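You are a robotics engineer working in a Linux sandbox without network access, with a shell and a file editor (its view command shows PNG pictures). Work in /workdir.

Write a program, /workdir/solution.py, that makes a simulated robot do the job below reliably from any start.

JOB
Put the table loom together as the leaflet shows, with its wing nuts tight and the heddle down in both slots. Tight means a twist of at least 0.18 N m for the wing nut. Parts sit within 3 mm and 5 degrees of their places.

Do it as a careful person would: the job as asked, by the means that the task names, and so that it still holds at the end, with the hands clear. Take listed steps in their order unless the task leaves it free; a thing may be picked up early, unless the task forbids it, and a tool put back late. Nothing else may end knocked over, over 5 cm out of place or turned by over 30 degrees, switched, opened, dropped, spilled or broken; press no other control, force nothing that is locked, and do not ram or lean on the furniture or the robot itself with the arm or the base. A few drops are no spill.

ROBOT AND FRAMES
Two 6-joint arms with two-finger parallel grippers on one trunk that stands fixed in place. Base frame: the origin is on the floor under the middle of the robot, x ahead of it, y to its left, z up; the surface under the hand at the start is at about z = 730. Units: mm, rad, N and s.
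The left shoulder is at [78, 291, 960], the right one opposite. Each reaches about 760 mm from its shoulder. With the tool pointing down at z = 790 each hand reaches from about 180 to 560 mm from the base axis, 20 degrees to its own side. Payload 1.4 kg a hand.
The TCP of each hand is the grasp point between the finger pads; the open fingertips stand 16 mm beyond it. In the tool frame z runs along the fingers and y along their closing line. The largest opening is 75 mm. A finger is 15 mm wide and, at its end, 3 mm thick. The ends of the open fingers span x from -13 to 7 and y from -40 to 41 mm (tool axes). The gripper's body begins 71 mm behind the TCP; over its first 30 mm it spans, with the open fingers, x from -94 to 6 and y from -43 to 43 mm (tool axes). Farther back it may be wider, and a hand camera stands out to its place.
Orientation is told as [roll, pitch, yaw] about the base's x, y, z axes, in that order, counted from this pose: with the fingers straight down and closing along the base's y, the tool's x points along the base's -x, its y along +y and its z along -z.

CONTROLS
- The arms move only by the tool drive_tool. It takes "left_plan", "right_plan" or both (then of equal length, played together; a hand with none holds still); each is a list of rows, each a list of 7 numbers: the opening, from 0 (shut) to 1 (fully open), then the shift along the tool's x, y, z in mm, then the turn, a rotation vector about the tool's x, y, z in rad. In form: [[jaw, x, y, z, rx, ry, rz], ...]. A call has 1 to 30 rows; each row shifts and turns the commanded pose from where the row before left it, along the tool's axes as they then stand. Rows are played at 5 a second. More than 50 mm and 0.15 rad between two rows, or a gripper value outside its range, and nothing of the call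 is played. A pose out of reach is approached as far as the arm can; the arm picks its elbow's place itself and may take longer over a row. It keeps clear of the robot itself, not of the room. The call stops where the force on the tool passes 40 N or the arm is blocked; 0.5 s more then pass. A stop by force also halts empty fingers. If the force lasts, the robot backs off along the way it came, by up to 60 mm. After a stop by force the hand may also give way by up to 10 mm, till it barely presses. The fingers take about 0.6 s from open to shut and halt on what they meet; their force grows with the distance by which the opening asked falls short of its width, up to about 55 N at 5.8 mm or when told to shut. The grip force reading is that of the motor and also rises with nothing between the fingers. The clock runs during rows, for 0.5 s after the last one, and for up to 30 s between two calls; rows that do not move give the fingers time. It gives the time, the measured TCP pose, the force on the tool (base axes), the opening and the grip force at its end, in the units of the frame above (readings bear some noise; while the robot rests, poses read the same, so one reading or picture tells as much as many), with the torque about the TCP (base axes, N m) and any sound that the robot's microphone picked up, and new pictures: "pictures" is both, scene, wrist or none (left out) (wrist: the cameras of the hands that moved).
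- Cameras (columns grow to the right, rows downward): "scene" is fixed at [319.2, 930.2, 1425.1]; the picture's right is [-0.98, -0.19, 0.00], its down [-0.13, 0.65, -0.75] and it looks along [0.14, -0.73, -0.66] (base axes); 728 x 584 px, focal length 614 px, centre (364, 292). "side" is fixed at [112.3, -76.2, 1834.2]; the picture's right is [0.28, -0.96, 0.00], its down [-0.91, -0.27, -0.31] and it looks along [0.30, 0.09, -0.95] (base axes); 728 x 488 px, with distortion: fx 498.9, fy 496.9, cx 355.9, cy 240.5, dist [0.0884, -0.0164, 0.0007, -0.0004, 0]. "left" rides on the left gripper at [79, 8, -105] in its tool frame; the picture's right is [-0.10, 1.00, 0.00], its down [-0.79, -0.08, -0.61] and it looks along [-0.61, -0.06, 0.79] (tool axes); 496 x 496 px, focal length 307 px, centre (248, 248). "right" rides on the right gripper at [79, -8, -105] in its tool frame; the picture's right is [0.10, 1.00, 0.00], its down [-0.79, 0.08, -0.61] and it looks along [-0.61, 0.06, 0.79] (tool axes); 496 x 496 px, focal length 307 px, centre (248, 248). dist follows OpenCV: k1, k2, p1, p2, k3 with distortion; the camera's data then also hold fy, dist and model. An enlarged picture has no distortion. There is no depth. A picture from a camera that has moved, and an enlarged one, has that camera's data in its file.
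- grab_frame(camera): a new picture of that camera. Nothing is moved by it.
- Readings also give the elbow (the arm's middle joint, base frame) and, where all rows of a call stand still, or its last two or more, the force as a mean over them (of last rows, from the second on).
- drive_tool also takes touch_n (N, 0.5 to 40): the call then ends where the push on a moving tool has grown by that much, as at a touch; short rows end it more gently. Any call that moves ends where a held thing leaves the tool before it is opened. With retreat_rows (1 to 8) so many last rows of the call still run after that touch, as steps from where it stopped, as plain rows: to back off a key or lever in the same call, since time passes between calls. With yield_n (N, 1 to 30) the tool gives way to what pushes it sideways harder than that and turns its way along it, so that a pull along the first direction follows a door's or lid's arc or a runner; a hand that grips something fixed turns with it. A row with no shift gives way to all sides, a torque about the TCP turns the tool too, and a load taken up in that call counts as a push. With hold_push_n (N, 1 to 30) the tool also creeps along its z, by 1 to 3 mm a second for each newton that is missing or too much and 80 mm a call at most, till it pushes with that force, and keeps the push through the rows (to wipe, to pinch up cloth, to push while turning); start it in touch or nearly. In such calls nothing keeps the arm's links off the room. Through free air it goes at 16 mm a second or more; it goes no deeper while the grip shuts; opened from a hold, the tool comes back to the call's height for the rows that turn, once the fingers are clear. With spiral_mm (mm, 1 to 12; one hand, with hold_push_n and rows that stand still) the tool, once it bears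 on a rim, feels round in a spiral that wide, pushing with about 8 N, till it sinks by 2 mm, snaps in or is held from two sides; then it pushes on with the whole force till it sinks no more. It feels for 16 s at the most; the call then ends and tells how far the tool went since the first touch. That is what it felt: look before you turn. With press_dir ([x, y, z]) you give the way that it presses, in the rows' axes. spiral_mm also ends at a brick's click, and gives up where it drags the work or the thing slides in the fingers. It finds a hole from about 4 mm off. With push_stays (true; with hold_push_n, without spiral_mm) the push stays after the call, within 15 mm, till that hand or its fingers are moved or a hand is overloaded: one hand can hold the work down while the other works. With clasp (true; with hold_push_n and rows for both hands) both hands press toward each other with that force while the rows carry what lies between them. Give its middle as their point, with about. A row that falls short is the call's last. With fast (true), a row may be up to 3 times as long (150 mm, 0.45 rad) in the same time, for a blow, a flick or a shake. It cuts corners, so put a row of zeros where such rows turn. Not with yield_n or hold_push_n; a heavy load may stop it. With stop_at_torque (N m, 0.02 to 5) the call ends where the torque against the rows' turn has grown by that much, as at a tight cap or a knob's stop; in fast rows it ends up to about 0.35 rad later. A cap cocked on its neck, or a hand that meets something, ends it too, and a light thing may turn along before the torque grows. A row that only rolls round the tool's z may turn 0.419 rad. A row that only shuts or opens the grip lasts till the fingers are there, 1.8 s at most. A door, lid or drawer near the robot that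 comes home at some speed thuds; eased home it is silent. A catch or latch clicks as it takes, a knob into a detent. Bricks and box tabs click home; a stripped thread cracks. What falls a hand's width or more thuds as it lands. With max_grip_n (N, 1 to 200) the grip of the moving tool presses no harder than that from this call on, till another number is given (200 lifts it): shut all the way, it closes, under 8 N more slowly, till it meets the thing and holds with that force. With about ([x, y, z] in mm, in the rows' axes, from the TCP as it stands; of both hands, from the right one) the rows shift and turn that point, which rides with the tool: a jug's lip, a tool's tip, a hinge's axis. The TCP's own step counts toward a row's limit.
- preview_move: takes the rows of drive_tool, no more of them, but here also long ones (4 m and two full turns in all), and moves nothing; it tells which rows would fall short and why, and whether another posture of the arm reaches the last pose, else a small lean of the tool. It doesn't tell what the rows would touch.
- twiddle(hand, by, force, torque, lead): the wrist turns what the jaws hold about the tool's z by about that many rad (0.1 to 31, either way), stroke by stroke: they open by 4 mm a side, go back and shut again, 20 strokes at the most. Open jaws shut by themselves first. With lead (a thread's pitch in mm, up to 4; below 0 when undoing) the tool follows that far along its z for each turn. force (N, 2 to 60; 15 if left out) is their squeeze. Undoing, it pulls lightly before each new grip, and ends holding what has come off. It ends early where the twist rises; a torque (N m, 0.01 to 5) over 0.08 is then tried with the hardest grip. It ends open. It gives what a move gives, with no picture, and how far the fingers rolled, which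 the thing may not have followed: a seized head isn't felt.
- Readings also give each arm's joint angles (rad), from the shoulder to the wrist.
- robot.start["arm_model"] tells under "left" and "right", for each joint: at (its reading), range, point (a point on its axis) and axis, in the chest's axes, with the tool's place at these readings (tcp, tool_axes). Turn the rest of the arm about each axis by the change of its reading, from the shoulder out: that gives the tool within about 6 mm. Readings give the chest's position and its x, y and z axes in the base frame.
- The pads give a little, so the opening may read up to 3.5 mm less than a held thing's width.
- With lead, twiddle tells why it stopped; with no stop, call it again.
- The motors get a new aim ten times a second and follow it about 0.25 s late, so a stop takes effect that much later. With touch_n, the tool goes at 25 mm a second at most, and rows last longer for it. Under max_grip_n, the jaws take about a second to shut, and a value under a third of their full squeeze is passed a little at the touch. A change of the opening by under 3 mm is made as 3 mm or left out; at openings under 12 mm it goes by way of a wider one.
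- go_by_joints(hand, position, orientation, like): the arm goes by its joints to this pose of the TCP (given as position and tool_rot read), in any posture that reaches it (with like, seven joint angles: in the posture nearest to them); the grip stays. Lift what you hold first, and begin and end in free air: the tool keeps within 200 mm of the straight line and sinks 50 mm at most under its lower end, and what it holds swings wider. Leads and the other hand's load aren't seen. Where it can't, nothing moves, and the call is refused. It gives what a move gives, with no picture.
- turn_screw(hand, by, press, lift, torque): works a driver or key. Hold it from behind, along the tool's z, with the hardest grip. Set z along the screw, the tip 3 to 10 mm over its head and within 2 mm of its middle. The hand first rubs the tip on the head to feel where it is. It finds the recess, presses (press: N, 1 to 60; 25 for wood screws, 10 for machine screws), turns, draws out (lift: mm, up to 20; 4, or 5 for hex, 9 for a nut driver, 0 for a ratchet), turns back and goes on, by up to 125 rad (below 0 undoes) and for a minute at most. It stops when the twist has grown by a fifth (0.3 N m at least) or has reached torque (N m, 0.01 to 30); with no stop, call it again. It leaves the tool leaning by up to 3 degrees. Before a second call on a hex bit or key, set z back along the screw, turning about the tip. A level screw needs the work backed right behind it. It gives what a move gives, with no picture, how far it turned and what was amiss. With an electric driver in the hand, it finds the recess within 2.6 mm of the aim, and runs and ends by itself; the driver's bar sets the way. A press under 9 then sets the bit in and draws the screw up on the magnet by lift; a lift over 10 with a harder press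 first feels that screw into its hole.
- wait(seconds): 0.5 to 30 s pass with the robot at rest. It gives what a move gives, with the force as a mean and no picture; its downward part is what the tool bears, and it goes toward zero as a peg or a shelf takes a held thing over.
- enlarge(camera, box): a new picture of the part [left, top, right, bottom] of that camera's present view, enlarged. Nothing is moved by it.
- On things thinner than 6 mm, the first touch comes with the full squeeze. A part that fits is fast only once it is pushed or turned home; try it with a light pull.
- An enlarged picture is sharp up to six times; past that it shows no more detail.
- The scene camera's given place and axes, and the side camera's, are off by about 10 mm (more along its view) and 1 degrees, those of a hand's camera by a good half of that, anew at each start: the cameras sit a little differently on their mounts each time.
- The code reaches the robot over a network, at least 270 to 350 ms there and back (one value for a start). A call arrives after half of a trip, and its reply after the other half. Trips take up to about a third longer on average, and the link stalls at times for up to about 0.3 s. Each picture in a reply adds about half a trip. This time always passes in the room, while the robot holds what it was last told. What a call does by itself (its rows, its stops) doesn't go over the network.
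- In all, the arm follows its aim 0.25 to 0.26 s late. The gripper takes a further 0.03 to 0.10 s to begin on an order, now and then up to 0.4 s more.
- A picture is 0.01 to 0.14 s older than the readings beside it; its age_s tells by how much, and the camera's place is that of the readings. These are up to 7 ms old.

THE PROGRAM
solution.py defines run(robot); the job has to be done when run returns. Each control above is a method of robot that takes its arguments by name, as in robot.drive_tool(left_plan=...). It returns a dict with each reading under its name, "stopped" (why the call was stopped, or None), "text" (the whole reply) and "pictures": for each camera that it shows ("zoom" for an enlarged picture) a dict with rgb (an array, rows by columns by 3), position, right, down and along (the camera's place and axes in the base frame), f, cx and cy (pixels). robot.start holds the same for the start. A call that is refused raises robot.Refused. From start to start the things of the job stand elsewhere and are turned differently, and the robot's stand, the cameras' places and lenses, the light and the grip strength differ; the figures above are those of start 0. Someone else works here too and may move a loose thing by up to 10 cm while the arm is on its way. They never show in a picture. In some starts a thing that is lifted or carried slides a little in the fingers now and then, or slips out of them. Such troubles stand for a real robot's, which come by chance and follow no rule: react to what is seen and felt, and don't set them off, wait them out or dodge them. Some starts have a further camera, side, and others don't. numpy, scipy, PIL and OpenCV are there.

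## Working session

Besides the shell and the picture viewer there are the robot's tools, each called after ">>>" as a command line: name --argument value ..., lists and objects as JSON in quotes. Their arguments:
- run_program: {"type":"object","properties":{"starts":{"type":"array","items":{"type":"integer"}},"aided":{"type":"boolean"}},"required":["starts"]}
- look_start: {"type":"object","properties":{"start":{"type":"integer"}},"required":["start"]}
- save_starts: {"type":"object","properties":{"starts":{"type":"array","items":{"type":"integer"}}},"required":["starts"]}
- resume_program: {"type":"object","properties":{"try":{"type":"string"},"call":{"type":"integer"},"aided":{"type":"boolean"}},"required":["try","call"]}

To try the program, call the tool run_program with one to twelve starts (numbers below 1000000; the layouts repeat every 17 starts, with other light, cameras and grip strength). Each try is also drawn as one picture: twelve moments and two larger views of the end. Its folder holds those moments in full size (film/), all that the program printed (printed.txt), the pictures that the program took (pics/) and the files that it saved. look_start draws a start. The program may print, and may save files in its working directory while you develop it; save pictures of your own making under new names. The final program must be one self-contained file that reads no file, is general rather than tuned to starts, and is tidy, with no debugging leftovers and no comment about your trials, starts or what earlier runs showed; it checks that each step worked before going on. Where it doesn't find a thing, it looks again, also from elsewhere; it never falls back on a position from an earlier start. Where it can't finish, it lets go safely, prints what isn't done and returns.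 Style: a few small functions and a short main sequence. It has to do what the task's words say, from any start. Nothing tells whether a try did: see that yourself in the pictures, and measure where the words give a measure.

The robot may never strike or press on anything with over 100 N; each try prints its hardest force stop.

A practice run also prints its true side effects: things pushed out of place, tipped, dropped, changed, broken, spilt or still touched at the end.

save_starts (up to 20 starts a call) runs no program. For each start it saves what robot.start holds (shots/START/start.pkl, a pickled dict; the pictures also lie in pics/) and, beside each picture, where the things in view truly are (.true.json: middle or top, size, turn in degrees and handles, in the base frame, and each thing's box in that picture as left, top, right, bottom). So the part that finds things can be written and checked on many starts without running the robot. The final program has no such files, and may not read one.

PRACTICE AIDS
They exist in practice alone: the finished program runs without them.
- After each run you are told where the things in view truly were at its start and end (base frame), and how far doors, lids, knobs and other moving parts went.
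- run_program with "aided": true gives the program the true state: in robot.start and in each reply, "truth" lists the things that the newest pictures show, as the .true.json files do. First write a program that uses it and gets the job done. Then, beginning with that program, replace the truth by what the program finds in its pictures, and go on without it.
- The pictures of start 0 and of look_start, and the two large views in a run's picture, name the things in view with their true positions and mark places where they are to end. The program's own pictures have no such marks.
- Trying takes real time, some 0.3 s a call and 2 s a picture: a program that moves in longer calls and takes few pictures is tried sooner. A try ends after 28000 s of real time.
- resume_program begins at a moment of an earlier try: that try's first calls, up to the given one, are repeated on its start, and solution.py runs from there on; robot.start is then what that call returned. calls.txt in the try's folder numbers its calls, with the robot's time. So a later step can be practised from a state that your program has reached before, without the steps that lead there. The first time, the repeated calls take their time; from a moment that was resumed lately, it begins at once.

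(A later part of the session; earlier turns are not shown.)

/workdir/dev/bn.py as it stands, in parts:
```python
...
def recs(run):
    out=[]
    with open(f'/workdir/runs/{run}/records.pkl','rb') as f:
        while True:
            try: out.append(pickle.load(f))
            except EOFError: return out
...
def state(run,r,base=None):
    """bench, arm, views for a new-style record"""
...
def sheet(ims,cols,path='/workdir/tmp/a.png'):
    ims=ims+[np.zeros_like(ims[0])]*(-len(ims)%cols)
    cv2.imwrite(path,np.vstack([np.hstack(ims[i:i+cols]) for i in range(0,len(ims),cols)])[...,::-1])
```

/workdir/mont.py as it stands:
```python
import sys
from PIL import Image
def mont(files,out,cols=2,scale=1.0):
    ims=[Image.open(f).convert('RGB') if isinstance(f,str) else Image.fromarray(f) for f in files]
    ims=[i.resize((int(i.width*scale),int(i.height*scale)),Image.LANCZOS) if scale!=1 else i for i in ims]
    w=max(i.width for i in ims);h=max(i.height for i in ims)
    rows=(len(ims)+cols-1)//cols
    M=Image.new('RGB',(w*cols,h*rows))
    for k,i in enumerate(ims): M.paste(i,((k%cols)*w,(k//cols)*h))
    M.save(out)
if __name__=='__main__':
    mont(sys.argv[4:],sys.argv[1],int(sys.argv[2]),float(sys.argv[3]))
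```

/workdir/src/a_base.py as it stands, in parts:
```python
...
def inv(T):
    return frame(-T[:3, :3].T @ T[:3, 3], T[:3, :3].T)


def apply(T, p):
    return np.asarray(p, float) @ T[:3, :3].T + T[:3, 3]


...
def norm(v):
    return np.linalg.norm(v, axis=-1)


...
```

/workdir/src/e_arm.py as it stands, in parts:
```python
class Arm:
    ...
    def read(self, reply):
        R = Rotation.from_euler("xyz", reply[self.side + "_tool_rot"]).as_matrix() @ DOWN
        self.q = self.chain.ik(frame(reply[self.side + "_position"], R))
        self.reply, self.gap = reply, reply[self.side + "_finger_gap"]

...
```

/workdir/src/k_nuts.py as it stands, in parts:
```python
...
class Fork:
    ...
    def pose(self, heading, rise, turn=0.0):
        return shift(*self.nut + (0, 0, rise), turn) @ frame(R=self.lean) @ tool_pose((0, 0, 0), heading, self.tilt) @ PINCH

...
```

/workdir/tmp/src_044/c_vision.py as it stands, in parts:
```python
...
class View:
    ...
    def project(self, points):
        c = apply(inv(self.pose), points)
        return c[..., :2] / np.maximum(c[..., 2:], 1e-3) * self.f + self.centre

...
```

>>> run_program --starts '[1768,1769,1771,1773,1776,1779,1783,1784]' --aided true

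```text
start 1768: the program ran to its end; ended at 359 s after 147 calls; force stops 0; side effects: tl heddle is still touched; picture: runs/045_start1768/film.png
truly, at the start (base frame, mm): loom bed middle [427.0, 194.0, 770.0], turned -96.0 degrees; frame riser middle [474.0, 21.0, 737.0], turned 82.0 degrees; frame riser middle [318.0, -149.0, 737.0], turned 143.0 degrees; frame riser middle [478.0, -78.0, 737.0], turned -104.0 degrees; frame riser middle [400.0, -36.0, 737.0], turned -21.0 degrees; side rail middle [574.0, 489.0, 746.0], turned -81.0 degrees; side rail middle [568.0, 578.0, 746.0], turned -103.0 degrees; warp beam middle [563.0, 369.0, 741.0], turned -1.0 degrees; warp beam middle [482.0, 424.0, 741.0], turned 4.0 degrees; heddle block middle [411.0, 13.0, 751.0], turned 89.0 degrees; heddle block middle [531.0, -130.0, 751.0], turned -89.0 degrees; rigid heddle middle [634.0, 206.0, 772.0], turned -67.0 degrees; wound shuttle middle [383.0, -288.0, 739.0], turned -173.0 degrees; wing nut middle [619.0, 37.0, 739.0], turned 157.0 degrees; wing nut middle [755.0, -104.0, 739.0], turned 136.0 degrees; wing nut middle [385.0, -177.0, 739.0], turned -39.0 degrees
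truly, at the end (base frame, mm): loom bed middle [427.0, 194.0, 770.0], turned -96.0 degrees; frame riser middle [474.0, 21.0, 737.0], turned 82.0 degrees; frame riser middle [318.0, -149.0, 737.0], turned 143.0 degrees; frame riser middle [478.0, -78.0, 737.0], turned -104.0 degrees; frame riser middle [400.0, -36.0, 737.0], turned -21.0 degrees; side rail middle [574.0, 489.0, 746.0], turned -81.0 degrees; side rail middle [568.0, 578.0, 746.0], turned -103.0 degrees; warp beam middle [563.0, 369.0, 741.0], turned -1.0 degrees; warp beam middle [482.0, 424.0, 741.0], turned 4.0 degrees; heddle block middle [411.0, 13.0, 751.0], turned 89.0 degrees; heddle block middle [531.0, -130.0, 751.0], turned -89.0 degrees; rigid heddle middle [425.0, 195.0, 881.0], turned -96.0 degrees; wound shuttle middle [383.0, -288.0, 739.0], turned -173.0 degrees; wing nut middle [619.0, 37.0, 739.0], turned 157.0 degrees; wing nut middle [755.0, -104.0, 739.0], turned 136.0 degrees; wing nut middle [385.0, -177.0, 739.0], turned -39.0 degrees

start 1769: the program ran to its end; ended at 233 s after 89 calls; force stops 0; side effects: tl heddle is still touched; picture: runs/045_start1769/film.png
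truly, at the start (base frame, mm): loom bed middle [339.0, 69.0, 770.0], turned -16.0 degrees; frame riser middle [411.0, -158.0, 737.0], turned -62.0 degrees; frame riser middle [359.0, -117.0, 737.0], turned -27.0 degrees; frame riser middle [298.0, -141.0, 737.0], turned -138.0 degrees; frame riser middle [306.0, -360.0, 737.0], turned -72.0 degrees; side rail middle [332.0, 377.0, 746.0], turned 84.0 degrees; side rail middle [366.0, 479.0, 746.0], turned 66.0 degrees; warp beam middle [347.0, 267.0, 741.0], turned 1.0 degrees; warp beam middle [385.0, 316.0, 741.0], turned 3.0 degrees; heddle block middle [313.0, -254.0, 751.0], turned -61.0 degrees; heddle block middle [572.0, -3.0, 751.0], turned -26.0 degrees; rigid heddle middle [557.0, 154.0, 772.0], turned -79.0 degrees; wound shuttle middle [560.0, -278.0, 739.0], turned -91.0 degrees; wing nut middle [516.0, -131.0, 739.0], turned -16.0 degrees; wing nut middle [502.0, -311.0, 739.0], turned -76.0 degrees; wing nut middle [378.0, -410.0, 739.0], turned 122.0 degrees
truly, at the end (base frame, mm): loom bed middle [339.0, 69.0, 770.0], turned -15.0 degrees; frame riser middle [411.0, -158.0, 737.0], turned -62.0 degrees; frame riser middle [359.0, -117.0, 737.0], turned -27.0 degrees; frame riser middle [298.0, -141.0, 737.0], turned -138.0 degrees; frame riser middle [306.0, -360.0, 737.0], turned -72.0 degrees; side rail middle [332.0, 377.0, 746.0], turned 84.0 degrees; side rail middle [366.0, 479.0, 746.0], turned 66.0 degrees; warp beam middle [347.0, 267.0, 741.0], turned 1.0 degrees; warp beam middle [385.0, 316.0, 741.0], turned 3.0 degrees; heddle block middle [313.0, -254.0, 751.0], turned -61.0 degrees; heddle block middle [572.0, -3.0, 751.0], turned -26.0 degrees; rigid heddle middle [338.0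, 67.0, 846.0], turned -16.0 degrees; wound shuttle middle [560.0, -278.0, 739.0], turned -91.0 degrees; wing nut middle [516.0, -131.0, 739.0], turned -16.0 degrees; wing nut middle [502.0, -311.0, 739.0], turned -76.0 degrees; wing nut middle [378.0, -410.0, 739.0], turned 122.0 degrees

start 1771: the program ran to its end; ended at 240 s after 89 calls; force stops 0; side effects: tl heddle is still touched; picture: runs/045_start1771/film.png
truly, at the start (base frame, mm): loom bed middle [388.0, 97.0, 770.0], turned -99.0 degrees; frame riser middle [449.0, -236.0, 737.0], turned -68.0 degrees; frame riser middle [517.0, -111.0, 737.0], turned 152.0 degrees; frame riser middle [303.0, -335.0, 737.0], turned -118.0 degrees; frame riser middle [282.0, -224.0, 737.0], turned 70.0 degrees; side rail middle [419.0, 514.0, 746.0], turned 78.0 degrees; side rail middle [379.0, 411.0, 746.0], turned -109.0 degrees; warp beam middle [443.0, 281.0, 741.0], turned 179.0 degrees; warp beam middle [562.0, 325.0, 741.0], turned 0.0 degrees; heddle block middle [648.0, 155.0, 751.0], turned 169.0 degrees; heddle block middle [265.0, -105.0, 751.0], turned 8.0 degrees; rigid heddle middle [584.0, 77.0, 772.0], turned -84.0 degrees; wound shuttle middle [611.0, -165.0, 739.0], turned 1.0 degrees; wing nut middle [316.0, -103.0, 739.0], turned 60.0 degrees; wing nut middle [552.0, -318.0, 739.0], turned 12.0 degrees; wing nut middle [354.0, -251.0, 739.0], turned 176.0 degrees
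truly, at the end (base frame, mm): loom bed middle [388.0, 97.0, 770.0], turned -99.0 degrees; frame riser middle [449.0, -236.0, 737.0], turned -68.0 degrees; frame riser middle [517.0, -111.0, 737.0], turned 152.0 degrees; frame riser middle [303.0, -335.0, 737.0], turned -118.0 degrees; frame riser middle [282.0, -224.0, 737.0], turned 70.0 degrees; side rail middle [419.0, 514.0, 746.0], turned 78.0 degrees; side rail middle [379.0, 411.0, 746.0], turned -109.0 degrees; warp beam middle [443.0, 281.0, 741.0], turned 179.0 degrees; warp beam middle [562.0, 325.0, 741.0], turned 0.0 degrees; heddle block middle [648.0, 155.0, 751.0], turned 169.0 degrees; heddle block middle [265.0, -105.0, 751.0], turned 8.0 degrees; rigid heddle middle [389.0, 100.0, 850.0], turned -99.0 degrees; wound shuttle middle [611.0, -165.0, 739.0], turned 1.0 degrees; wing nut middle [316.0, -103.0, 739.0], turned 60.0 degrees; wing nut middle [552.0, -318.0, 739.0], turned 12.0 degrees; wing nut middle [354.0, -251.0, 739.0], turned 176.0 degrees

start 1773: the program ran to its end; ended at 249 s after 97 calls; force stops 0; side effects: tl heddle is still touched; picture: runs/045_start1773/film.png
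truly, at the start (base frame, mm): loom bed middle [467.0, 0.0, 770.0], turned -89.0 degrees; frame riser middle [353.0, -341.0, 737.0], turned 180.0 degrees; frame riser middle [306.0, -256.0, 737.0], turned 13.0 degrees; frame riser middle [319.0, 56.0, 737.0], turned -107.0 degrees; frame riser middle [368.0, -198.0, 737.0], turned -86.0 degrees; side rail middle [462.0, 366.0, 746.0], turned -98.0 degrees; side rail middle [401.0, 440.0, 746.0], turned 96.0 degrees; warp beam middle [562.0, 194.0, 741.0], turned 6.0 degrees; warp beam middle [518.0, 291.0, 741.0], turned -2.0 degrees; heddle block middle [446.0, -193.0, 751.0], turned -86.0 degrees; heddle block middle [523.0, -296.0, 751.0], turned -129.0 degrees; rigid heddle middle [637.0, 22.0, 772.0], turned -82.0 degrees; wound shuttle middle [619.0, -227.0, 739.0], turned -92.0 degrees; wing nut middle [685.0, -339.0, 739.0], turned 57.0 degrees; wing nut middle [692.0, -231.0, 739.0], turned -3.0 degrees; wing nut middle [413.0, -282.0, 739.0], turned 147.0 degrees
truly, at the end (base frame, mm): loom bed middle [467.0, 0.0, 770.0], turned -89.0 degrees; frame riser middle [353.0, -341.0, 737.0], turned 180.0 degrees; frame riser middle [306.0, -256.0, 737.0], turned 13.0 degrees; frame riser middle [319.0, 56.0, 737.0], turned -107.0 degrees; frame riser middle [368.0, -198.0, 737.0], turned -86.0 degrees; side rail middle [462.0, 366.0, 746.0], turned -98.0 degrees; side rail middle [401.0, 440.0, 746.0], turned 96.0 degrees; warp beam middle [562.0, 194.0, 741.0], turned 6.0 degrees; warp beam middle [518.0, 291.0, 741.0], turned -2.0 degrees; heddle block middle [446.0, -193.0, 751.0], turned -86.0 degrees; heddle block middle [523.0, -296.0, 751.0], turned -129.0 degrees; rigid heddle middle [465.0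, 2.0, 841.0], turned -89.0 degrees; wound shuttle middle [619.0, -227.0, 739.0], turned -92.0 degrees; wing nut middle [685.0, -339.0, 739.0], turned 57.0 degrees; wing nut middle [692.0, -231.0, 739.0], turned -3.0 degrees; wing nut middle [413.0, -282.0, 739.0], turned 147.0 degrees

start 1776: the program ran to its end; ended at 243 s after 89 calls; force stops 0; side effects: tl heddle is still touched; picture: runs/045_start1776/film.png
truly, at the start (base frame, mm): loom bed middle [346.0, 69.0, 770.0], turned -83.0 degrees; frame riser middle [338.0, -195.0, 737.0], turned -126.0 degrees; frame riser middle [614.0, -227.0, 737.0], turned 21.0 degrees; frame riser middle [246.0, -337.0, 737.0], turned -163.0 degrees; frame riser middle [291.0, -373.0, 737.0], turned -18.0 degrees; side rail middle [477.0, 387.0, 746.0], turned -79.0 degrees; side rail middle [468.0, 488.0, 746.0], turned -69.0 degrees; warp beam middle [322.0, 260.0, 741.0], turned -3.0 degrees; warp beam middle [360.0, 320.0, 741.0], turned -2.0 degrees; heddle block middle [697.0, -129.0, 751.0], turned 39.0 degrees; heddle block middle [400.0, -393.0, 751.0], turned -26.0 degrees; rigid heddle middle [539.0, 127.0, 772.0], turned -76.0 degrees; wound shuttle middle [396.0, -113.0, 739.0], turned -6.0 degrees; wing nut middle [562.0, -168.0, 739.0], turned -170.0 degrees; wing nut middle [518.0, -92.0, 739.0], turned 152.0 degrees; wing nut middle [263.0, -145.0, 739.0], turned -102.0 degrees
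truly, at the end (base frame, mm): loom bed middle [346.0, 69.0, 770.0], turned -83.0 degrees; frame riser middle [338.0, -195.0, 737.0], turned -126.0 degrees; frame riser middle [614.0, -227.0, 737.0], turned 21.0 degrees; frame riser middle [246.0, -337.0, 737.0], turned -163.0 degrees; frame riser middle [291.0, -373.0, 737.0], turned -18.0 degrees; side rail middle [477.0, 387.0, 746.0], turned -79.0 degrees; side rail middle [468.0, 488.0, 746.0], turned -69.0 degrees; warp beam middle [322.0, 260.0, 741.0], turned -3.0 degrees; warp beam middle [360.0, 320.0, 741.0], turned -2.0 degrees; heddle block middle [697.0, -129.0, 751.0], turned 39.0 degrees; heddle block middle [400.0, -393.0, 751.0], turned -26.0 degrees; rigid heddle middle [345.0, 73.0, 847.0], turned -83.0 degrees; wound shuttle middle [396.0, -113.0, 739.0], turned -6.0 degrees; wing nut middle [562.0, -168.0, 739.0], turned -170.0 degrees; wing nut middle [518.0, -92.0, 739.0], turned 152.0 degrees; wing nut middle [263.0, -145.0, 739.0], turned -102.0 degrees

start 1779: the program ran to its end; ended at 303 s after 150 calls; force stops 0; side effects: tl heddle is still touched; picture: runs/045_start1779/film.png
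truly, at the start (base frame, mm): loom bed middle [453.0, -14.0, 770.0], turned 87.0 degrees; frame riser middle [476.0, -215.0, 737.0], turned -10.0 degrees; frame riser middle [445.0, -287.0, 737.0], turned 101.0 degrees; frame riser middle [345.0, -224.0, 737.0], turned 104.0 degrees; frame riser middle [363.0, -425.0, 737.0], turned 11.0 degrees; side rail middle [408.0, 297.0, 746.0], turned -82.0 degrees; side rail middle [640.0, 315.0, 746.0], turned -92.0 degrees; warp beam middle [475.0, 155.0, 741.0], turned -2.0 degrees; warp beam middle [472.0, 219.0, 741.0], turned -4.0 degrees; heddle block middle [604.0, -97.0, 751.0], turned 5.0 degrees; heddle block middle [451.0, -357.0, 751.0], turned -171.0 degrees; rigid heddle middle [659.0, 39.0, 772.0], turned -94.0 degrees; wound shuttle middle [642.0, -253.0, 739.0], turned -164.0 degrees; wing nut middle [301.0, -305.0, 739.0], turned 19.0 degrees; wing nut middle [394.0, -226.0, 739.0], turned 91.0 degrees; wing nut middle [386.0, -274.0, 739.0], turned -90.0 degrees
truly, at the end (base frame, mm): loom bed middle [453.0, -14.0, 770.0], turned 87.0 degrees; frame riser middle [476.0, -215.0, 737.0], turned -10.0 degrees; frame riser middle [445.0, -287.0, 737.0], turned 101.0 degrees; frame riser middle [345.0, -224.0, 737.0], turned 104.0 degrees; frame riser middle [363.0, -425.0, 737.0], turned 11.0 degrees; side rail middle [408.0, 297.0, 746.0], turned -82.0 degrees; side rail middle [640.0, 315.0, 746.0], turned -92.0 degrees; warp beam middle [475.0, 155.0, 741.0], turned -2.0 degrees; warp beam middle [472.0, 219.0, 741.0], turned -4.0 degrees; heddle block middle [604.0, -97.0, 751.0], turned 5.0 degrees; heddle block middle [451.0, -357.0, 751.0], turned -171.0 degrees; rigid heddle middle [449.0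, -21.0, 917.0], turned -94.0 degrees; wound shuttle middle [642.0, -253.0, 739.0], turned -164.0 degrees; wing nut middle [301.0, -305.0, 739.0], turned 19.0 degrees; wing nut middle [394.0, -226.0, 739.0], turned 91.0 degrees; wing nut middle [386.0, -274.0, 739.0], turned -90.0 degrees

start 1783: the program ran to its end; ended at 250 s after 98 calls; force stops 0; side effects: tl heddle is still touched; picture: runs/045_start1783/film.png
truly, at the start (base frame, mm): loom bed middle [370.0, 89.0, 770.0], turned -90.0 degrees; frame riser middle [273.0, -96.0, 737.0], turned -165.0 degrees; frame riser middle [347.0, -183.0, 737.0], turned -114.0 degrees; frame riser middle [438.0, -367.0, 737.0], turned 69.0 degrees; frame riser middle [411.0, -207.0, 737.0], turned 169.0 degrees; side rail middle [352.0, 393.0, 746.0], turned -88.0 degrees; side rail middle [313.0, 493.0, 746.0], turned -91.0 degrees; warp beam middle [361.0, 267.0, 741.0], turned 0.0 degrees; warp beam middle [337.0, 330.0, 741.0], turned -7.0 degrees; heddle block middle [275.0, -285.0, 751.0], turned -36.0 degrees; heddle block middle [222.0, -25.0, 751.0], turned 24.0 degrees; rigid heddle middle [536.0, 145.0, 772.0], turned -80.0 degrees; wound shuttle middle [542.0, -187.0, 739.0], turned -55.0 degrees; wing nut middle [302.0, -401.0, 739.0], turned -78.0 degrees; wing nut middle [417.0, -144.0, 739.0], turned -72.0 degrees; wing nut middle [366.0, -125.0, 739.0], turned -117.0 degrees
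truly, at the end (base frame, mm): loom bed middle [370.0, 89.0, 770.0], turned -90.0 degrees; frame riser middle [273.0, -96.0, 737.0], turned -165.0 degrees; frame riser middle [347.0, -183.0, 737.0], turned -114.0 degrees; frame riser middle [438.0, -367.0, 737.0], turned 69.0 degrees; frame riser middle [411.0, -207.0, 737.0], turned 169.0 degrees; side rail middle [352.0, 393.0, 746.0], turned -88.0 degrees; side rail middle [313.0, 493.0, 746.0], turned -91.0 degrees; warp beam middle [361.0, 267.0, 741.0], turned 0.0 degrees; warp beam middle [337.0, 330.0, 741.0], turned -7.0 degrees; heddle block middle [275.0, -285.0, 751.0], turned -36.0 degrees; heddle block middle [222.0, -25.0, 751.0], turned 24.0 degrees; rigid heddle middle [371.0, 91.0, 845.0], turned -90.0 degrees; wound shuttle middle [542.0, -187.0, 739.0], turned -55.0 degrees; wing nut middle [302.0, -401.0, 739.0], turned -78.0 degrees; wing nut middle [417.0, -144.0, 739.0], turned -72.0 degrees; wing nut middle [366.0, -125.0, 739.0], turned -117.0 degrees

start 1784: the program ran to its end; ended at 228 s after 86 calls; force stops 0; side effects: tl heddle is still touched; picture: runs/045_start1784/film.png
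truly, at the start (base frame, mm): loom bed middle [345.0, 61.0, 770.0], turned 1.0 degrees; frame riser middle [537.0, -98.0, 737.0], turned -137.0 degrees; frame riser middle [263.0, -406.0, 737.0], turned 17.0 degrees; frame riser middle [205.0, -284.0, 737.0], turned 55.0 degrees; frame riser middle [400.0, -135.0, 737.0], turned -148.0 degrees; side rail middle [300.0, 329.0, 746.0], turned 94.0 degrees; side rail middle [523.0, 414.0, 746.0], turned -76.0 degrees; warp beam middle [353.0, 228.0, 741.0], turned -2.0 degrees; warp beam middle [370.0, 277.0, 741.0], turned 1.0 degrees; heddle block middle [611.0, 87.0, 751.0], turned -159.0 degrees; heddle block middle [218.0, -167.0, 751.0], turned -129.0 degrees; rigid heddle middle [534.0, 73.0, 772.0], turned -96.0 degrees; wound shuttle middle [538.0, -321.0, 739.0], turned -60.0 degrees; wing nut middle [429.0, -218.0, 739.0], turned -7.0 degrees; wing nut middle [360.0, -316.0, 739.0], turned 177.0 degrees; wing nut middle [382.0, -365.0, 739.0], turned 134.0 degrees
truly, at the end (base frame, mm): loom bed middle [345.0, 61.0, 770.0], turned 1.0 degrees; frame riser middle [537.0, -98.0, 737.0], turned -137.0 degrees; frame riser middle [263.0, -406.0, 737.0], turned 17.0 degrees; frame riser middle [205.0, -284.0, 737.0], turned 55.0 degrees; frame riser middle [400.0, -135.0, 737.0], turned -148.0 degrees; side rail middle [300.0, 329.0, 746.0], turned 94.0 degrees; side rail middle [523.0, 414.0, 746.0], turned -76.0 degrees; warp beam middle [353.0, 228.0, 741.0], turned -2.0 degrees; warp beam middle [370.0, 277.0, 741.0], turned 1.0 degrees; heddle block middle [611.0, 87.0, 751.0], turned -159.0 degrees; heddle block middle [218.0, -167.0, 751.0], turned -129.0 degrees; rigid heddle middle [344.0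, 62.0, 848.0], turned 1.0 degrees; wound shuttle middle [538.0, -321.0, 739.0], turned -60.0 degrees; wing nut middle [429.0, -218.0, 739.0], turned -7.0 degrees; wing nut middle [360.0, -316.0, 739.0], turned 177.0 degrees; wing nut middle [382.0, -365.0, 739.0], turned 134.0 degrees
```

```bash
cd /workdir; for s in 1768 1769 1771 1773 1776 1779 1783 1784; do echo == $s; grep -E "side|stroke|HUNG|pressed|lifted|TROUBLE|HALT|TEXT" runs/045_start$s/notes.txt | sed 's/np.float64//g; s/  */ /g' | cut -c1-170 | head -24; done
```

```text
== 1768
lifted 7.0
side pose right ((0.4353690530760626), array([316., 165., 961.]), (152.1544460191422), array([ 103., -220., 195.]))
 side 0.7 [ 5.41 0.1 0.25 0.03 -0.49 0.02]
 side 0.78 [-0.26 0.04 -0.25 0.01 0.16 0.01]
stroke heddle 72 [ 1.46 -1.98 2.16 0.1 -0.14 0.19] [1.92 2.39] F [0.1, 0.3, 0.9] err [ 2.2 1.1 -0.8 0. ]
 side 0.78 [0.06 0.05 0.1 0.02 0.03 0.01]
stroke heddle 72 [ 0.53 -0.33 0.06 0.32 -0.11 -0.07] [-0.13 0.26] F [0.2, 0.0, 1.7] err [ 2.4 1. -0.9 0. ]
 side 0.75 [-0.02 0.02 -0.3 0.01 0.04 0.01]
stroke heddle 30 [-0.13 1.5 0.78 0.04 -0.03 0.11] [0.73 0.83] F [0.4, -0.3, 1.7] err [ 3. 0.8 -1.2 0. ]
 side 0.77 [ 0.04 0. -0.18 -0. 0.04 0.01]
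stroke heddle 0 [-0.09 0.11 9.12 -0.01 -0.02 -0.25] [9.09 9.15] F [-0.2, 0.8, 1.0] err [ 2.9 0.4 -0.9 0. ]
 side 0.77 [-0.06 0. -0.17 0. 0.07 0.01]
stroke heddle 0 [-0.59 0.71 9.64 0.35 0.1 0.04] [9.81 9.47] F [0.4, -0.3, 1.1] err [ 2.4 1.1 -1.4 0. ]
 side 0.77 [ 0.16 -0. 0.2 -0. -0.06 0.01]
stroke heddle 0 [ 0.13 -0.71 12.64 -0.19 -0.01 0.34] [12.62 12.66] F [-0.3, -0.4, 0.8] err [ 3. 0.5 -0.4 1. ]
 side 0.78 [-0.07 -0. -0.09 -0. 0.06 0.01]
stroke heddle 0 [ 0.11 -0.29 14.5 0.21 0.07 -0.21] [14.63 14.38] F [-0.3, 0.8, 1.6] err [ 3. 1.1 -0.5 0. ]
 side 0.77 [ 0.08 -0. -0.11 -0. 0.03 0.01]
stroke heddle 0 [-0.1 0.84 14.69 0.25 0.13 0. ] [14.92 14.47] F [-0.3, -0.5, 1.5] err [ 2.8 1.2 -1.3 0. ]
 side 0.78 [-0.03 -0. 0.09 -0. 0.04 0.01]
stroke heddle 0 [-0.29 -1.04 14.16 -0.23 0.1 0.22] [14.34 13.99] F [0.0, -0.2, 2.1] err [ 2.5 1.2 -0.8 1. ]
 side 0.78 [-0.01 -0.02 -0.02 -0.01 0.04 0.01]
stroke heddle 0 [-0.17 -0.85 14.23 0.1 0.14 -0.1 ] [14.47 13.99] F [0.1, 0.7, 0.8] err [ 2.7 0.5 -0.8 0. ]
 side 0.77 [-0.04 -0. -0.17 -0. -0. 0.01]
== 1769
lifted 7.0
side pose right ((0.43832287626625493), array([ 278., -92., 1002.]), (182.07455126166775), array([ -28., -299., 236.]))
 side 0.64 [-0.53 0.04 -2.25 0.02 0.63 0. ]
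 side 0.64 [-0.1 0.08 0.15 0.03 0.03 0.01]
stroke heddle 72 [-0.12 -1.55 -1.46 0.28 0.06 -0.08] [-1.37 -1.56] F [0.1, 0.9, -0.3] err [ 0.3 0.7 -0.5 0. ]
 side 0.64 [-0.06 0.04 -0.1 0.02 0.02 0.01]
stroke heddle 30 [-0.44 1.48 -0.89 0.29 -0.04 -0.24] [-0.95 -0.83] F [0.1, 0.1, 1.1] err [-0.2 0.6 -0.9 0. ]
 side 0.67 [-0.02 0.03 -0.22 0.02 -0.03 0. ]
stroke heddle 0 [ 1.3 -0. 0. -0.01 -0.04 0.24] [-0.07 0.08] F [-1.0, 1.3, 2.1] err [ 0.1 0.7 -1. 0. ]
 side 0.65 [ 0. 0.05 0.11 0.03 -0.01 0.01]
stroke heddle -16 [ 0.03 -1.44 -0.65 0.24 -0.05 -0.56] [-0.73 -0.57] F [-1.1, 0.0, 1.5] err [ 0.4 0.8 -0.6 0. ]
HUNG True
 side 0.59 [-0.24 -0.01 -0.51 -0.01 0.32 -0. ]
pressed [ 0.57 -1.45 18.91 0.27 0.08 -0.69] err [ 0.1 0.3 -1.1 0. ]
 side 0.67 [-0.04 0.01 0.24 0.01 0.14 -0. ]
lifted [-0.97 -0.53 49.76 0.55 0.58 -0.73] err [ 0.1 0.4 -0.2 1. ]
== 1771
lifted 7.1
side pose right ((0.44003650802378186), array([279., 75., 963.]), (150.66030680437746), array([ 100., -222., 195.]))
 side 0.7 [ 5.14 0.08 -2.77 0.03 0.11 0.01]
 side 0.75 [-0.26 0.08 -0.07 0.03 0.13 0.01]
stroke heddle 72 [ 0.57 -2.32 1.49 0.28 0.1 -0.34] [1.67 1.31] F [0.1, -0.4, 2.1] err [ 2.2 0. -0.5 0. ]
 side 0.75 [ 0.06 0.08 -0.05 0.03 0. 0.01]
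stroke heddle 72 [ 0.2 0.85 -0.46 0.23 0.03 0.43] [-0.4 -0.52] F [0.0, 0.1, 0.5] err [ 2.3 0.2 -0.5 0. ]
 side 0.72 [ 0.08 0.04 -0.24 0.02 0.11 0.01]
stroke heddle 30 [ 0.48 -0.35 0.15 0.04 0.04 -0.26] [0.22 0.07] F [0.4, -0.3, 0.6] err [ 2.4 -0. -0.9 0. ]
 side 0.75 [-0.15 0.02 -0.35 0.01 -0.1 0.01]
stroke heddle 0 [-0.24 1.24 0.43 -0.02 -0.04 0.18] [0.37 0.5 ] F [-0.1, 0.1, 0.8] err [ 1.9 0.6 -1.6 0. ]
HUNG True
 side 0.7 [-0.11 0. 0.12 0. 0.16 0.01]
pressed [-0.6 -0.01 19.16 -0.09 0.09 0.52] err [ 2.4 0.5 -0.8 0. ]
 side 0.76 [0.15 0.04 0.14 0.02 0.07 0.01]
lifted [-0.54 -0.18 52.9 -0.29 0.17 0.46] err [ 2.5 0.5 -1.1 1. ]
== 1773
lifted 7.0
side pose right ((0.47277523775518465), array([355., -31., 960.]), (154.9971379906087), array([ 75., -232., 195.]))
 side 0.68 [ 4.17 0.08 -1.19 0.03 -0.48 0.02]
 side 0.7 [-0.24 0.1 0.14 0.03 0.09 0.02]
stroke heddle 72 [ 1.35 0.4 3.61 0.26 -0.07 0.1 ] [3.5 3.73] F [7.1, -2.2, 1.5] err [ 2.4 0.5 -0.4 0. ]
 side 0.69 [-2.1 0.05 -0.74 0.02 -0.06 0. ]
stroke heddle 30 [-2.07 -1.13 -1.68 0.01 0.03 -0.08] [-1.63 -1.73] F [-1.3, 0.4, 1.1] err [-0. 0.8 -0.7 0. ]
 side 0.73 [ 2.25 0.03 0.07 0.01 -0.01 0.01]
stroke heddle 30 [ 1.67 1.71 -1.02 -0.03 0. 0.14] [-1.02 -1.03] F [0.5, -0.8, 1.0] err [ 2.6 0.7 -1. 0. ]
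 side 0.74 [-2.32 0.06 -0.08 0.02 -0. 0.01]
stroke heddle 30 [-1.91 0.42 0.3 0.07 0.04 -0.06] [0.37 0.24] F [0.6, -0.1, 1.4] err [ 0.1 0.4 -0.7 0. ]
 side 0.75 [ 2.19 0.01 -0.26 0.01 0.09 0.01]
stroke heddle 0 [1.88 0.74 1.27 0.15 0.06 0.26] [1.37 1.17] F [0.2, 0.4, 0.6] err [ 2.8 -0.2 -0.7 0. ]
 side 0.74 [-2.13 0.05 0.12 0.01 0. 0. ]
stroke heddle -16 [-0.32 -0.56 0.71 0.32 -0.25 -0.14] [0.28 1.15] F [0.0, 0.3, 0.1] err [ 0.8 0.5 -1.3 0. ]
HUNG True
 side 0.61 [ 1.92 -0.07 -0.04 -0.03 0.17 -0. ]
pressed [ 2.4 0.74 19.65 0.32 -0.19 -0.06] err [ 2.3 0.5 -0.3 0. ]
 side 0.71 [-0.1 0.06 0.01 0.03 0.19 0.02]
lifted [-0.29 -4.49 44. -1.15 0.62 -0.28] err [ 2.1 0.2 -1. 1. ]
== 1776
lifted 7.0
side pose right ((0.4254908189358779), array([ 168., 20., 1001.]), (157.4834657635727), array([ 60., -294., 236.]))
 side 0.65 [ 6.6 0.05 -3.85 0.03 0.21 0.01]
 side 0.64 [-0. 0.09 0.2 0.04 -0.12 0.02]
stroke heddle 72 [ 0.18 -5.2 -0.63 -0.14 0.12 -0.82] [-0.41 -0.84] F [-0.5, 0.9, 1.6] err [ 2.7 -0.5 -0.6 0. ]
 side 0.65 [-0.23 0.07 -0.26 0.04 0.12 0.01]
stroke heddle 72 [-1.02 0.22 -0.41 -0.46 0.27 0.23] [ 0.06 -0.87] F [-0.5, 0.1, 1.0] err [ 1.9 -0.3 -0.4 0. ]
 side 0.68 [ 0.06 0.06 0.03 0.03 -0.03 0.01]
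stroke heddle 30 [-1.07 -0.49 -0.81 -0.22 0.07 -0.25] [-0.7 -0.92] F [-1.4, 0.1, 1.2] err [2. 0.1 0.2 0. ]
 side 0.66 [-0.15 0.05 -0.26 0.03 -0.01 0.01]
stroke heddle 0 [-0.71 0.16 -0.24 -0.17 0.02 0.02] [-0.22 -0.27] F [-0.2, 0.5, 0.0] err [ 2.3 -0.2 -0.2 0. ]
HUNG True
 side 0.59 [-1.67 0.02 -0.27 0.01 0.13 0. ]
pressed [-2.3 1.18 19.22 0.21 0.25 0.24] err [ 0.8 0.7 -0.8 0. ]
 side 0.65 [ 1.93 0.06 0.79 0.04 -0.24 0.01]
lifted [-1.54 -1. 50.96 -0.44 0.17 -0.1 ] err [ 2.7 -0.2 -0. 0. ]
== 1779
lifted 7.0
side pose right ((0.43903693571553076), array([ 281., -13., 1002.]), (154.29785589919646), array([ 25., -299., 236.]))
 side 0.66 [ 2.76 0.05 -3.97 0.02 0.05 0.01]
 side 0.7 [-0.3 0.05 0.27 0.03 0.02 0. ]
stroke heddle 72 [ 0.22 -1.45 -1.89 0.03 0.26 -0.24] [-1.43 -2.34] F [3.8, -2.5, 0.5] err [-1. -0.6 -0.9 0. ]
 side 0.72 [-2.39 0.07 -0.45 0.03 0.02 0.01]
stroke heddle 30 [-0.89 -0.88 4.04 0.1 -0.2 0.16] [3.69 4.39] F [-0.7, -0.2, 0.8] err [ 0.9 -0.1 -1. 0. ]
HALT None ['left hand out of reach, approached as far as the arm can: row 2 (row 2: the arm would meet the other arm; short by 5.0 mm and 0.017 rad)']
 side 0.7 [ 2.29 0.05 0.21 0.03 -0.07 0.01]
stroke heddle 0 [ 1.16 -1.12 32.55 -0.02 -0.22 0.12] [32.18 32.93] F [-3.1, 2.7, -0.7] err [-1.2 0.1 -0.4 0. ]
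HALT None ['left hand out of reach, approached as far as the arm can: row 1 (row 1: the arm would meet the other arm; short by 8.0 mm and 0.017 rad)']
 side 0.71 [ 0.01 0.04 -0.11 0.03 0.05 0. ]
stroke heddle 0 [ 1.14 -0.9 32.38 0.01 -0.18 0.18] [32.07 32.69] F [-3.9, 2.2, -0.6] err [-1.1 -0.1 -0.6 0. ]
HALT None ['left hand out of reach, approached as far as the arm can: row 1 (row 1: the arm would meet the other arm; short by 6.0 mm and 0.017 rad)']
 side 0.72 [-2.3 0.06 -0.03 0.03 0.03 0.01]
stroke heddle 0 [-1.22 -0.81 32.27 0.01 -0.16 0.21] [32. 32.54] F [-2.9, 2.0, -0.2] err [ 1.2 -0.2 -0.7 0. ]
HALT None ['left hand out of reach, approached as far as the arm can: row 1 (row 1: the arm would meet the other arm; short by 8.0 mm and 0.017 rad)']
 side 0.7 [ 2.3 0.05 0.08 0.03 -0.05 0. ]
stroke heddle 0 [ 0.98 -0.8 32.28 -0.03 -0.21 0.16] [31.93 32.64] F [-3.2, 1.9, 0.5] err [-1. -0.2 -0.7 0. ]
HALT None ['left hand out of reach, approached as far as the arm can: row 1 (row 1: the arm would meet the other arm; short by 7.0 mm and 0.017 rad)']
 side 0.71 [-2.36 0.06 -0.07 0.03 0.06 0.01]
stroke heddle 0 [-1.42 -0.61 32.09 -0.01 -0.16 0.23] [31.82 32.36] F [-3.4, 2.2, -0.2] err [ 1.4 -0.4 -0.9 0. ]
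HALT None ['left hand out of reach, approached as far as the arm can: row 6 (row 6: the arm would meet the other arm; short by 4.0 mm and 0.0 rad)']
 side 0.68 [ 0.07 0.05 -0.08 0.02 -0.03 0.01]
== 1783
lifted 6.8
side pose right ((0.4122282445666749), array([ 211., 51., 1002.]), (163.63263759264404), array([ 80., -289., 236.]))
 side 0.63 [-2.04 0.07 -2.24 0.03 0.27 0.01]
 side 0.66 [ 0.01 0.07 -0.02 0.03 -0.03 0.01]
stroke heddle 72 [-0.05 -0.88 1.21 0.24 -0.2 -0.34] [0.87 1.56] F [0.0, -0.3, 0.6] err [-3. 0.2 -0.8 0. ]
 side 0.7 [ 2.44 0.1 -0.25 0.03 0.1 0.01]
stroke heddle 30 [ 3.38 0.91 0.19 0.09 -0.09 0.01] [0.05 0.34] F [0.2, -0.2, 0.5] err [-0.6 -0.1 -0.8 0. ]
 side 0.69 [ 0. 0.1 -0.17 0.03 0.13 0.01]
stroke heddle 30 [ 1.26 -0.78 -0.28 -0.17 -0.04 0.03] [-0.34 -0.21] F [0.0, -1.1, 2.0] err [ 0.3 0.2 -0.3 0. ]
 side 0.71 [ 1.96 0.05 -0.02 0.03 0.06 0.01]
stroke heddle 0 [ 2.06 0.42 0.07 -0.09 -0.14 0.05] [-0.17 0.31] F [0.1, 0.0, 1.0] err [ 2.1 0.4 -0.9 0. ]
 side 0.71 [-1.97 0.08 -0.07 0.03 -0.03 0.01]
stroke heddle -16 [-2.61 0.25 0.44 -0.2 -0.19 -0. ] [0.1 0.77] F [-0.3, -0.8, 0.8] err [-0.6 0.2 -0.6 0. ]
 side 0.73 [ 2.05 0.03 -0.06 0.02 0.11 0.01]
stroke heddle -16 [ 1.56 0.89 0.3 -0.1 -0.18 0.1 ] [-0.01 0.62] F [-0.6, -0.2, 1.1] err [ 1.6 0.9 -0.7 1. ]
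 side 0.71 [-2.11 0.08 0.09 0.03 -0.1 0.01]
stroke heddle -16 [-1.15 0.43 1.03 -0.01 -0.41 0.09] [0.32 1.74] F [0.1, 0.1, 2.0] err [-0. 0.4 -1. 1. ]
HUNG True
 side 0.63 [ 2.04 -0. -0.02 0. 0.04 0. ]
pressed [ 0.77 0.85 20.04 0.1 -0.26 0.08] err [ 1.6 0.8 -1. 1. ]
 side 0.71 [0.08 0.06 0.25 0.03 0. 0.01]
lifted [-0.4 0.33 47.76 0.02 -0.12 -0.06] err [ 2.5 0.3 -0.2 0. ]
== 1784
lifted 7.0
side pose right ((0.439108089581464), array([ 325., -109., 1001.]), (172.08253340720634), array([ -25., -299., 236.]))
 side 0.6 [ 2.48 0.02 -2.67 0.02 -0.02 -0. ]
 side 0.61 [-0.16 0.07 0.11 0.03 0.07 0.01]
stroke heddle 72 [-0.14 -0.97 0.13 -0.11 -0.04 0.09] [0.06 0.21] F [0.4, 0.7, 0.6] err [-0.1 -0. -0.9 0. ]
 side 0.62 [ 0.16 0.08 -0.1 0.03 -0.01 0.01]
stroke heddle 30 [-0.03 1.08 -0.83 0.1 0.23 -0.04] [-0.43 -1.22] F [-1.0, -0.6, 0.7] err [-0.1 0.1 -0.8 0. ]
 side 0.62 [ 0.09 0.07 -0.18 0.03 0. 0.01]
stroke heddle 0 [ 1.07 0.06 -0.88 0.06 0.24 0.05] [-0.47 -1.3 ] F [1.2, 0.0, 0.8] err [ 0. 0.1 -0.9 0. ]
HUNG True
 side 0.65 [-0. 0.01 -0.06 0. -0.05 0. ]
pressed [ 1.78 -0.97 19.34 -0.12 -0.01 0.02] err [ 0.8 0.1 -0.7 0. ]
 side 0.64 [-0.17 0.06 0.22 0.03 0.11 0.01]
lifted [ 0.23 0.41 51.82 0.14 0.34 0.07] err [ 0.4 0.3 -0.2 0. ]
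```

```bash
cd /workdir; grep -E "show|side " runs/045_start1773/notes.txt | head -12; python mont.py tmp/a.png 3 0.95 runs/045_start1773/show_006.jpg runs/045_start1773/show_008.jpg runs/045_start1779/show_006.jpg runs/045_start1779/show_010.jpg runs/045_start1768/show_012.jpg runs/045_start1784/show_006.jpg; tail -60 runs/045_start1768/replies.txt | grep -E "^#|joint|left_pos|right_pos" | head -20; grep PLAN runs/045_start17{68,79,73}/notes.txt
```

```text
  show 1
  show 2
  show 3
side pose right (np.float64(0.47277523775518465), array([355., -31., 960.]), np.float64(154.9971379906087), array([  75., -232.,  195.]))
  show 4
   side 0.68 [ 4.17  0.08 -1.19  0.03 -0.48  0.02]
  show 5
  show 6
   side 0.7 [-0.24  0.1   0.14  0.03  0.09  0.02]
  show 7
  show 8
   side 0.69 [-2.1   0.05 -0.74  0.02 -0.06  0.  ]
left_joint angles: [-0.007, 0.49, 0.0, 1.576, 1.159, 1.126, -1.613]
right_position: [400.3, -291.4, 1004.4]
right_joint angles: [0.086, 0.258, 0.0, 1.424, 1.269, 1.728, 0.133]
right joints allow a turn about the tool's z of: [1.92, -2.269]
#145 drive_tool [('right_plan', 21)]
left_position: [430.5, 270.2, 887.1]
left_joint angles: [-0.007, 0.49, 0.0, 1.574, 1.159, 1.126, -1.613]
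right_position: [199.1, -429.4, 1001.3]
right_joint angles: [-0.723, -0.147, 0.0, 1.876, 1.414, 1.539, -0.237]
right joints allow a turn about the tool's z of: [2.443, -1.92]
#146 drive_tool [('left_plan', 4)]
left_position: [429.0, 270.3, 916.6]
left_joint angles: [-0.007, 0.466, 0.0, 1.492, 1.269, 1.126, -1.613]
right_position: [199.0, -429.3, 1001.3]
right_joint angles: [-0.723, -0.147, 0.0, 1.876, 1.414, 1.539, -0.237]
left joints allow a turn about the tool's z of: [0.349, -3.84]
runs/045_start1768/notes.txt:PLAN heddle left [638. 210.] [431. 196. 760.] 0.49 0.6 call 51 t 1774.43
runs/045_start1779/notes.txt:PLAN heddle left [663.  36.] [457. -18. 760.] 1.16 1.25 call 52 t 1745.01
runs/045_start1773/notes.txt:PLAN heddle left [639.  23.] [470.   1. 760.] 1.01 1.07 call 53 t 1771.98
```

View /workdir/tmp/a.png

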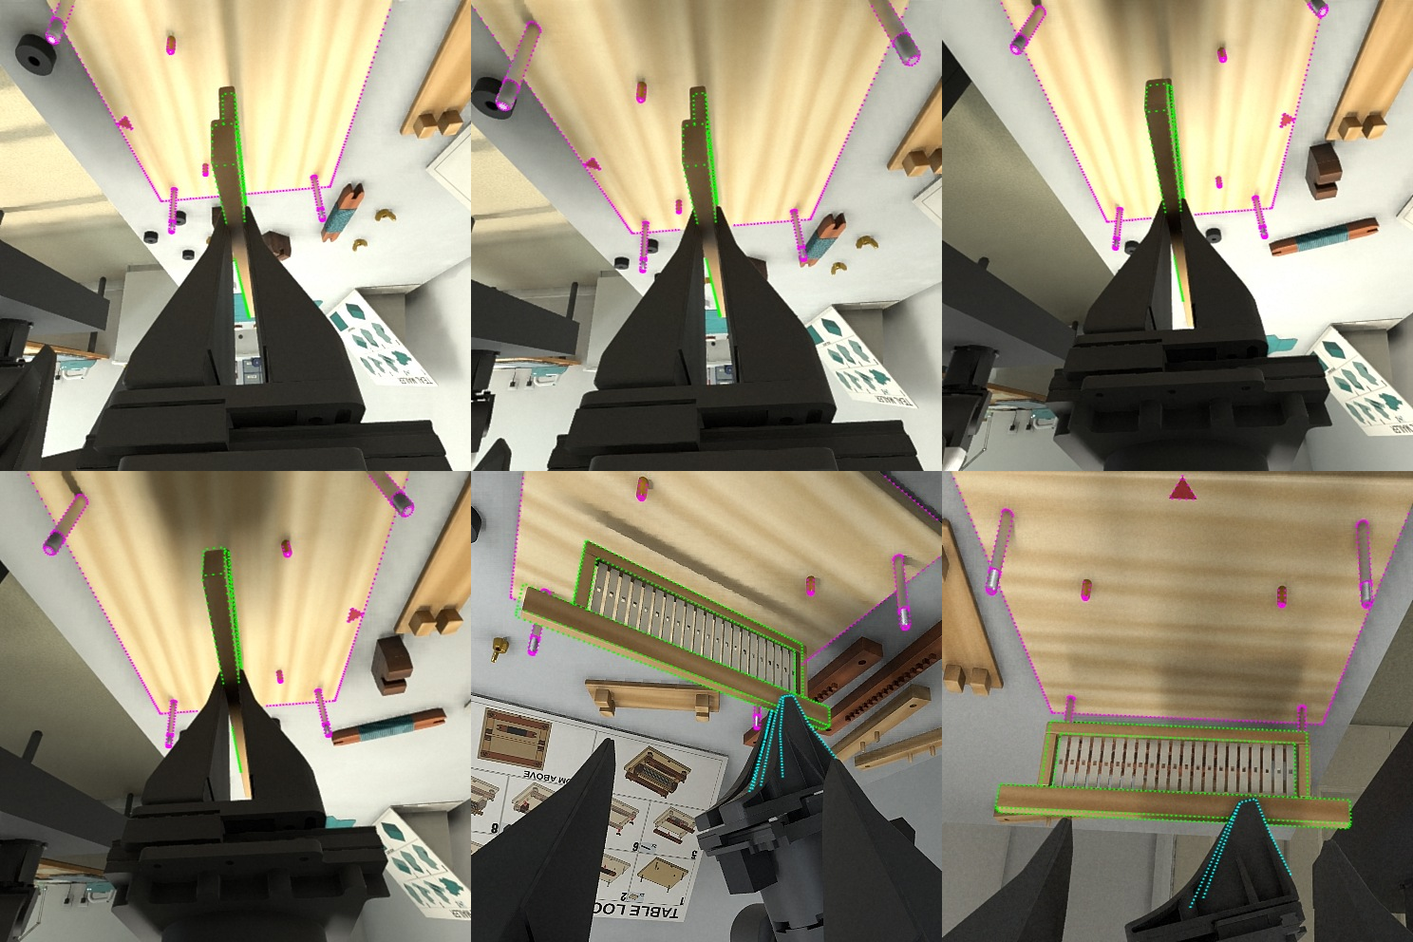

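```bash
cd /workdir; cat > dev/hd6.py <<'EOF'
exec(open('/workdir/dev/bn.py').read())
ims=[]
for s in (1784,1769,1773,1783,1776):
    run=f'045_start{s}'; R=[r for r in recs(run) if r['tag']=='side']; r=R[2]
    b,arm,(v,)=state(run,r); T=r['result']; side=np.sign(apply(inv(T),v.pose[:3,3])[1])
    xs=np.arange(-124,124,1/6); zs=np.arange(74,-6,-1/6)
    X,Z=np.meshgrid(xs,zs); P=np.dstack([X,side*np.where(Z>51,3.8,3)+0*X,Z])
    img=cv2.remap(v.rgb,np.float32(v.project(apply(T,P))),None,cv2.INTER_CUBIC)
    for x in (-116,-88.7,-80.5,80.5,88.7,116): img[::8,int((x+124)*6)]=(0,255,0)
    for z in (0,9.5,51,68): img[int((74-z)*6),::8]=(0,255,0)
    ims.append(np.hstack([img[:,:340],img[:,-340:]]))
    g=np.log(img.astype(float)+20)
    for name,z0,z1 in (('bar',55,64),('post',15,40),('low',2,7)):
        rows=[i for i in range(int((74-z1)*6),int((74-z0)*6)) if i%8]
        p=np.median(g[rows],0); d=norm(p[4:]-p[:-4]); x=xs[2:-2]
        pk=[(round(x[i],1),round(d[i],2)) for i in range(3,len(d)-3) if d[i]==d[i-3:i+4].max() and d[i]>0.1 and abs(x[i])>(105 if name=='bar' else 76) and abs(x[i])<(123 if name=='bar' else 96)]
        print(s,name,' '.join(f'{a}({b})' for a,b in pk))
sheet(ims[:4],2)
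EOF
python dev/hd6.py
```

```text
1784 bar -116.2(0.12) -115.2(0.26) 115.3(0.53)
1784 post -90.3(0.14) -83.2(0.5) -82.0(0.61) -80.5(0.47) 81.2(1.18) 83.2(0.86) 91.0(0.42)
1784 low -90.5(0.43) 89.8(0.16) 90.8(0.64)
1769 bar -115.3(0.31) 115.3(0.48)
1769 post -91.3(0.18) -83.8(0.47) -82.0(0.29) -80.7(0.73) 81.0(1.23) 83.2(0.88) 91.2(0.35)
1769 low -91.7(0.11) 91.0(0.67)
1773 bar -117.0(0.19) -116.0(0.49) 115.7(0.66)
1773 post -91.8(0.56) -85.2(0.12) -83.8(0.97) -81.5(0.31) -80.0(1.0) -78.5(0.19) 80.7(0.34) 83.0(0.95) 83.8(0.37) 91.0(0.61)
1773 low -91.3(0.46) 90.8(0.79)
1783 bar -115.8(0.16) 115.7(0.47)
1783 post -91.3(0.2) -84.8(0.22) -83.7(0.97) -81.5(0.25) -80.0(1.07) -78.7(0.26) 80.7(0.12) 82.8(0.93) 83.7(0.45) 91.0(0.41) 93.3(0.48) 94.5(0.11)
1783 low -95.5(0.16) -91.3(0.57) 90.8(0.75)
1776 bar -123.0(1.17) -117.7(0.16) -116.7(0.13) 113.7(0.23)
1776 post -92.8(0.19) -85.2(1.05) -82.0(1.12) -76.2(1.31) 78.7(0.43) 80.7(0.6) 81.5(0.51) 88.5(0.18) 89.2(0.18) 94.5(0.11)
1776 low -93.0(0.27) 89.2(0.29) 94.7(0.46)
```

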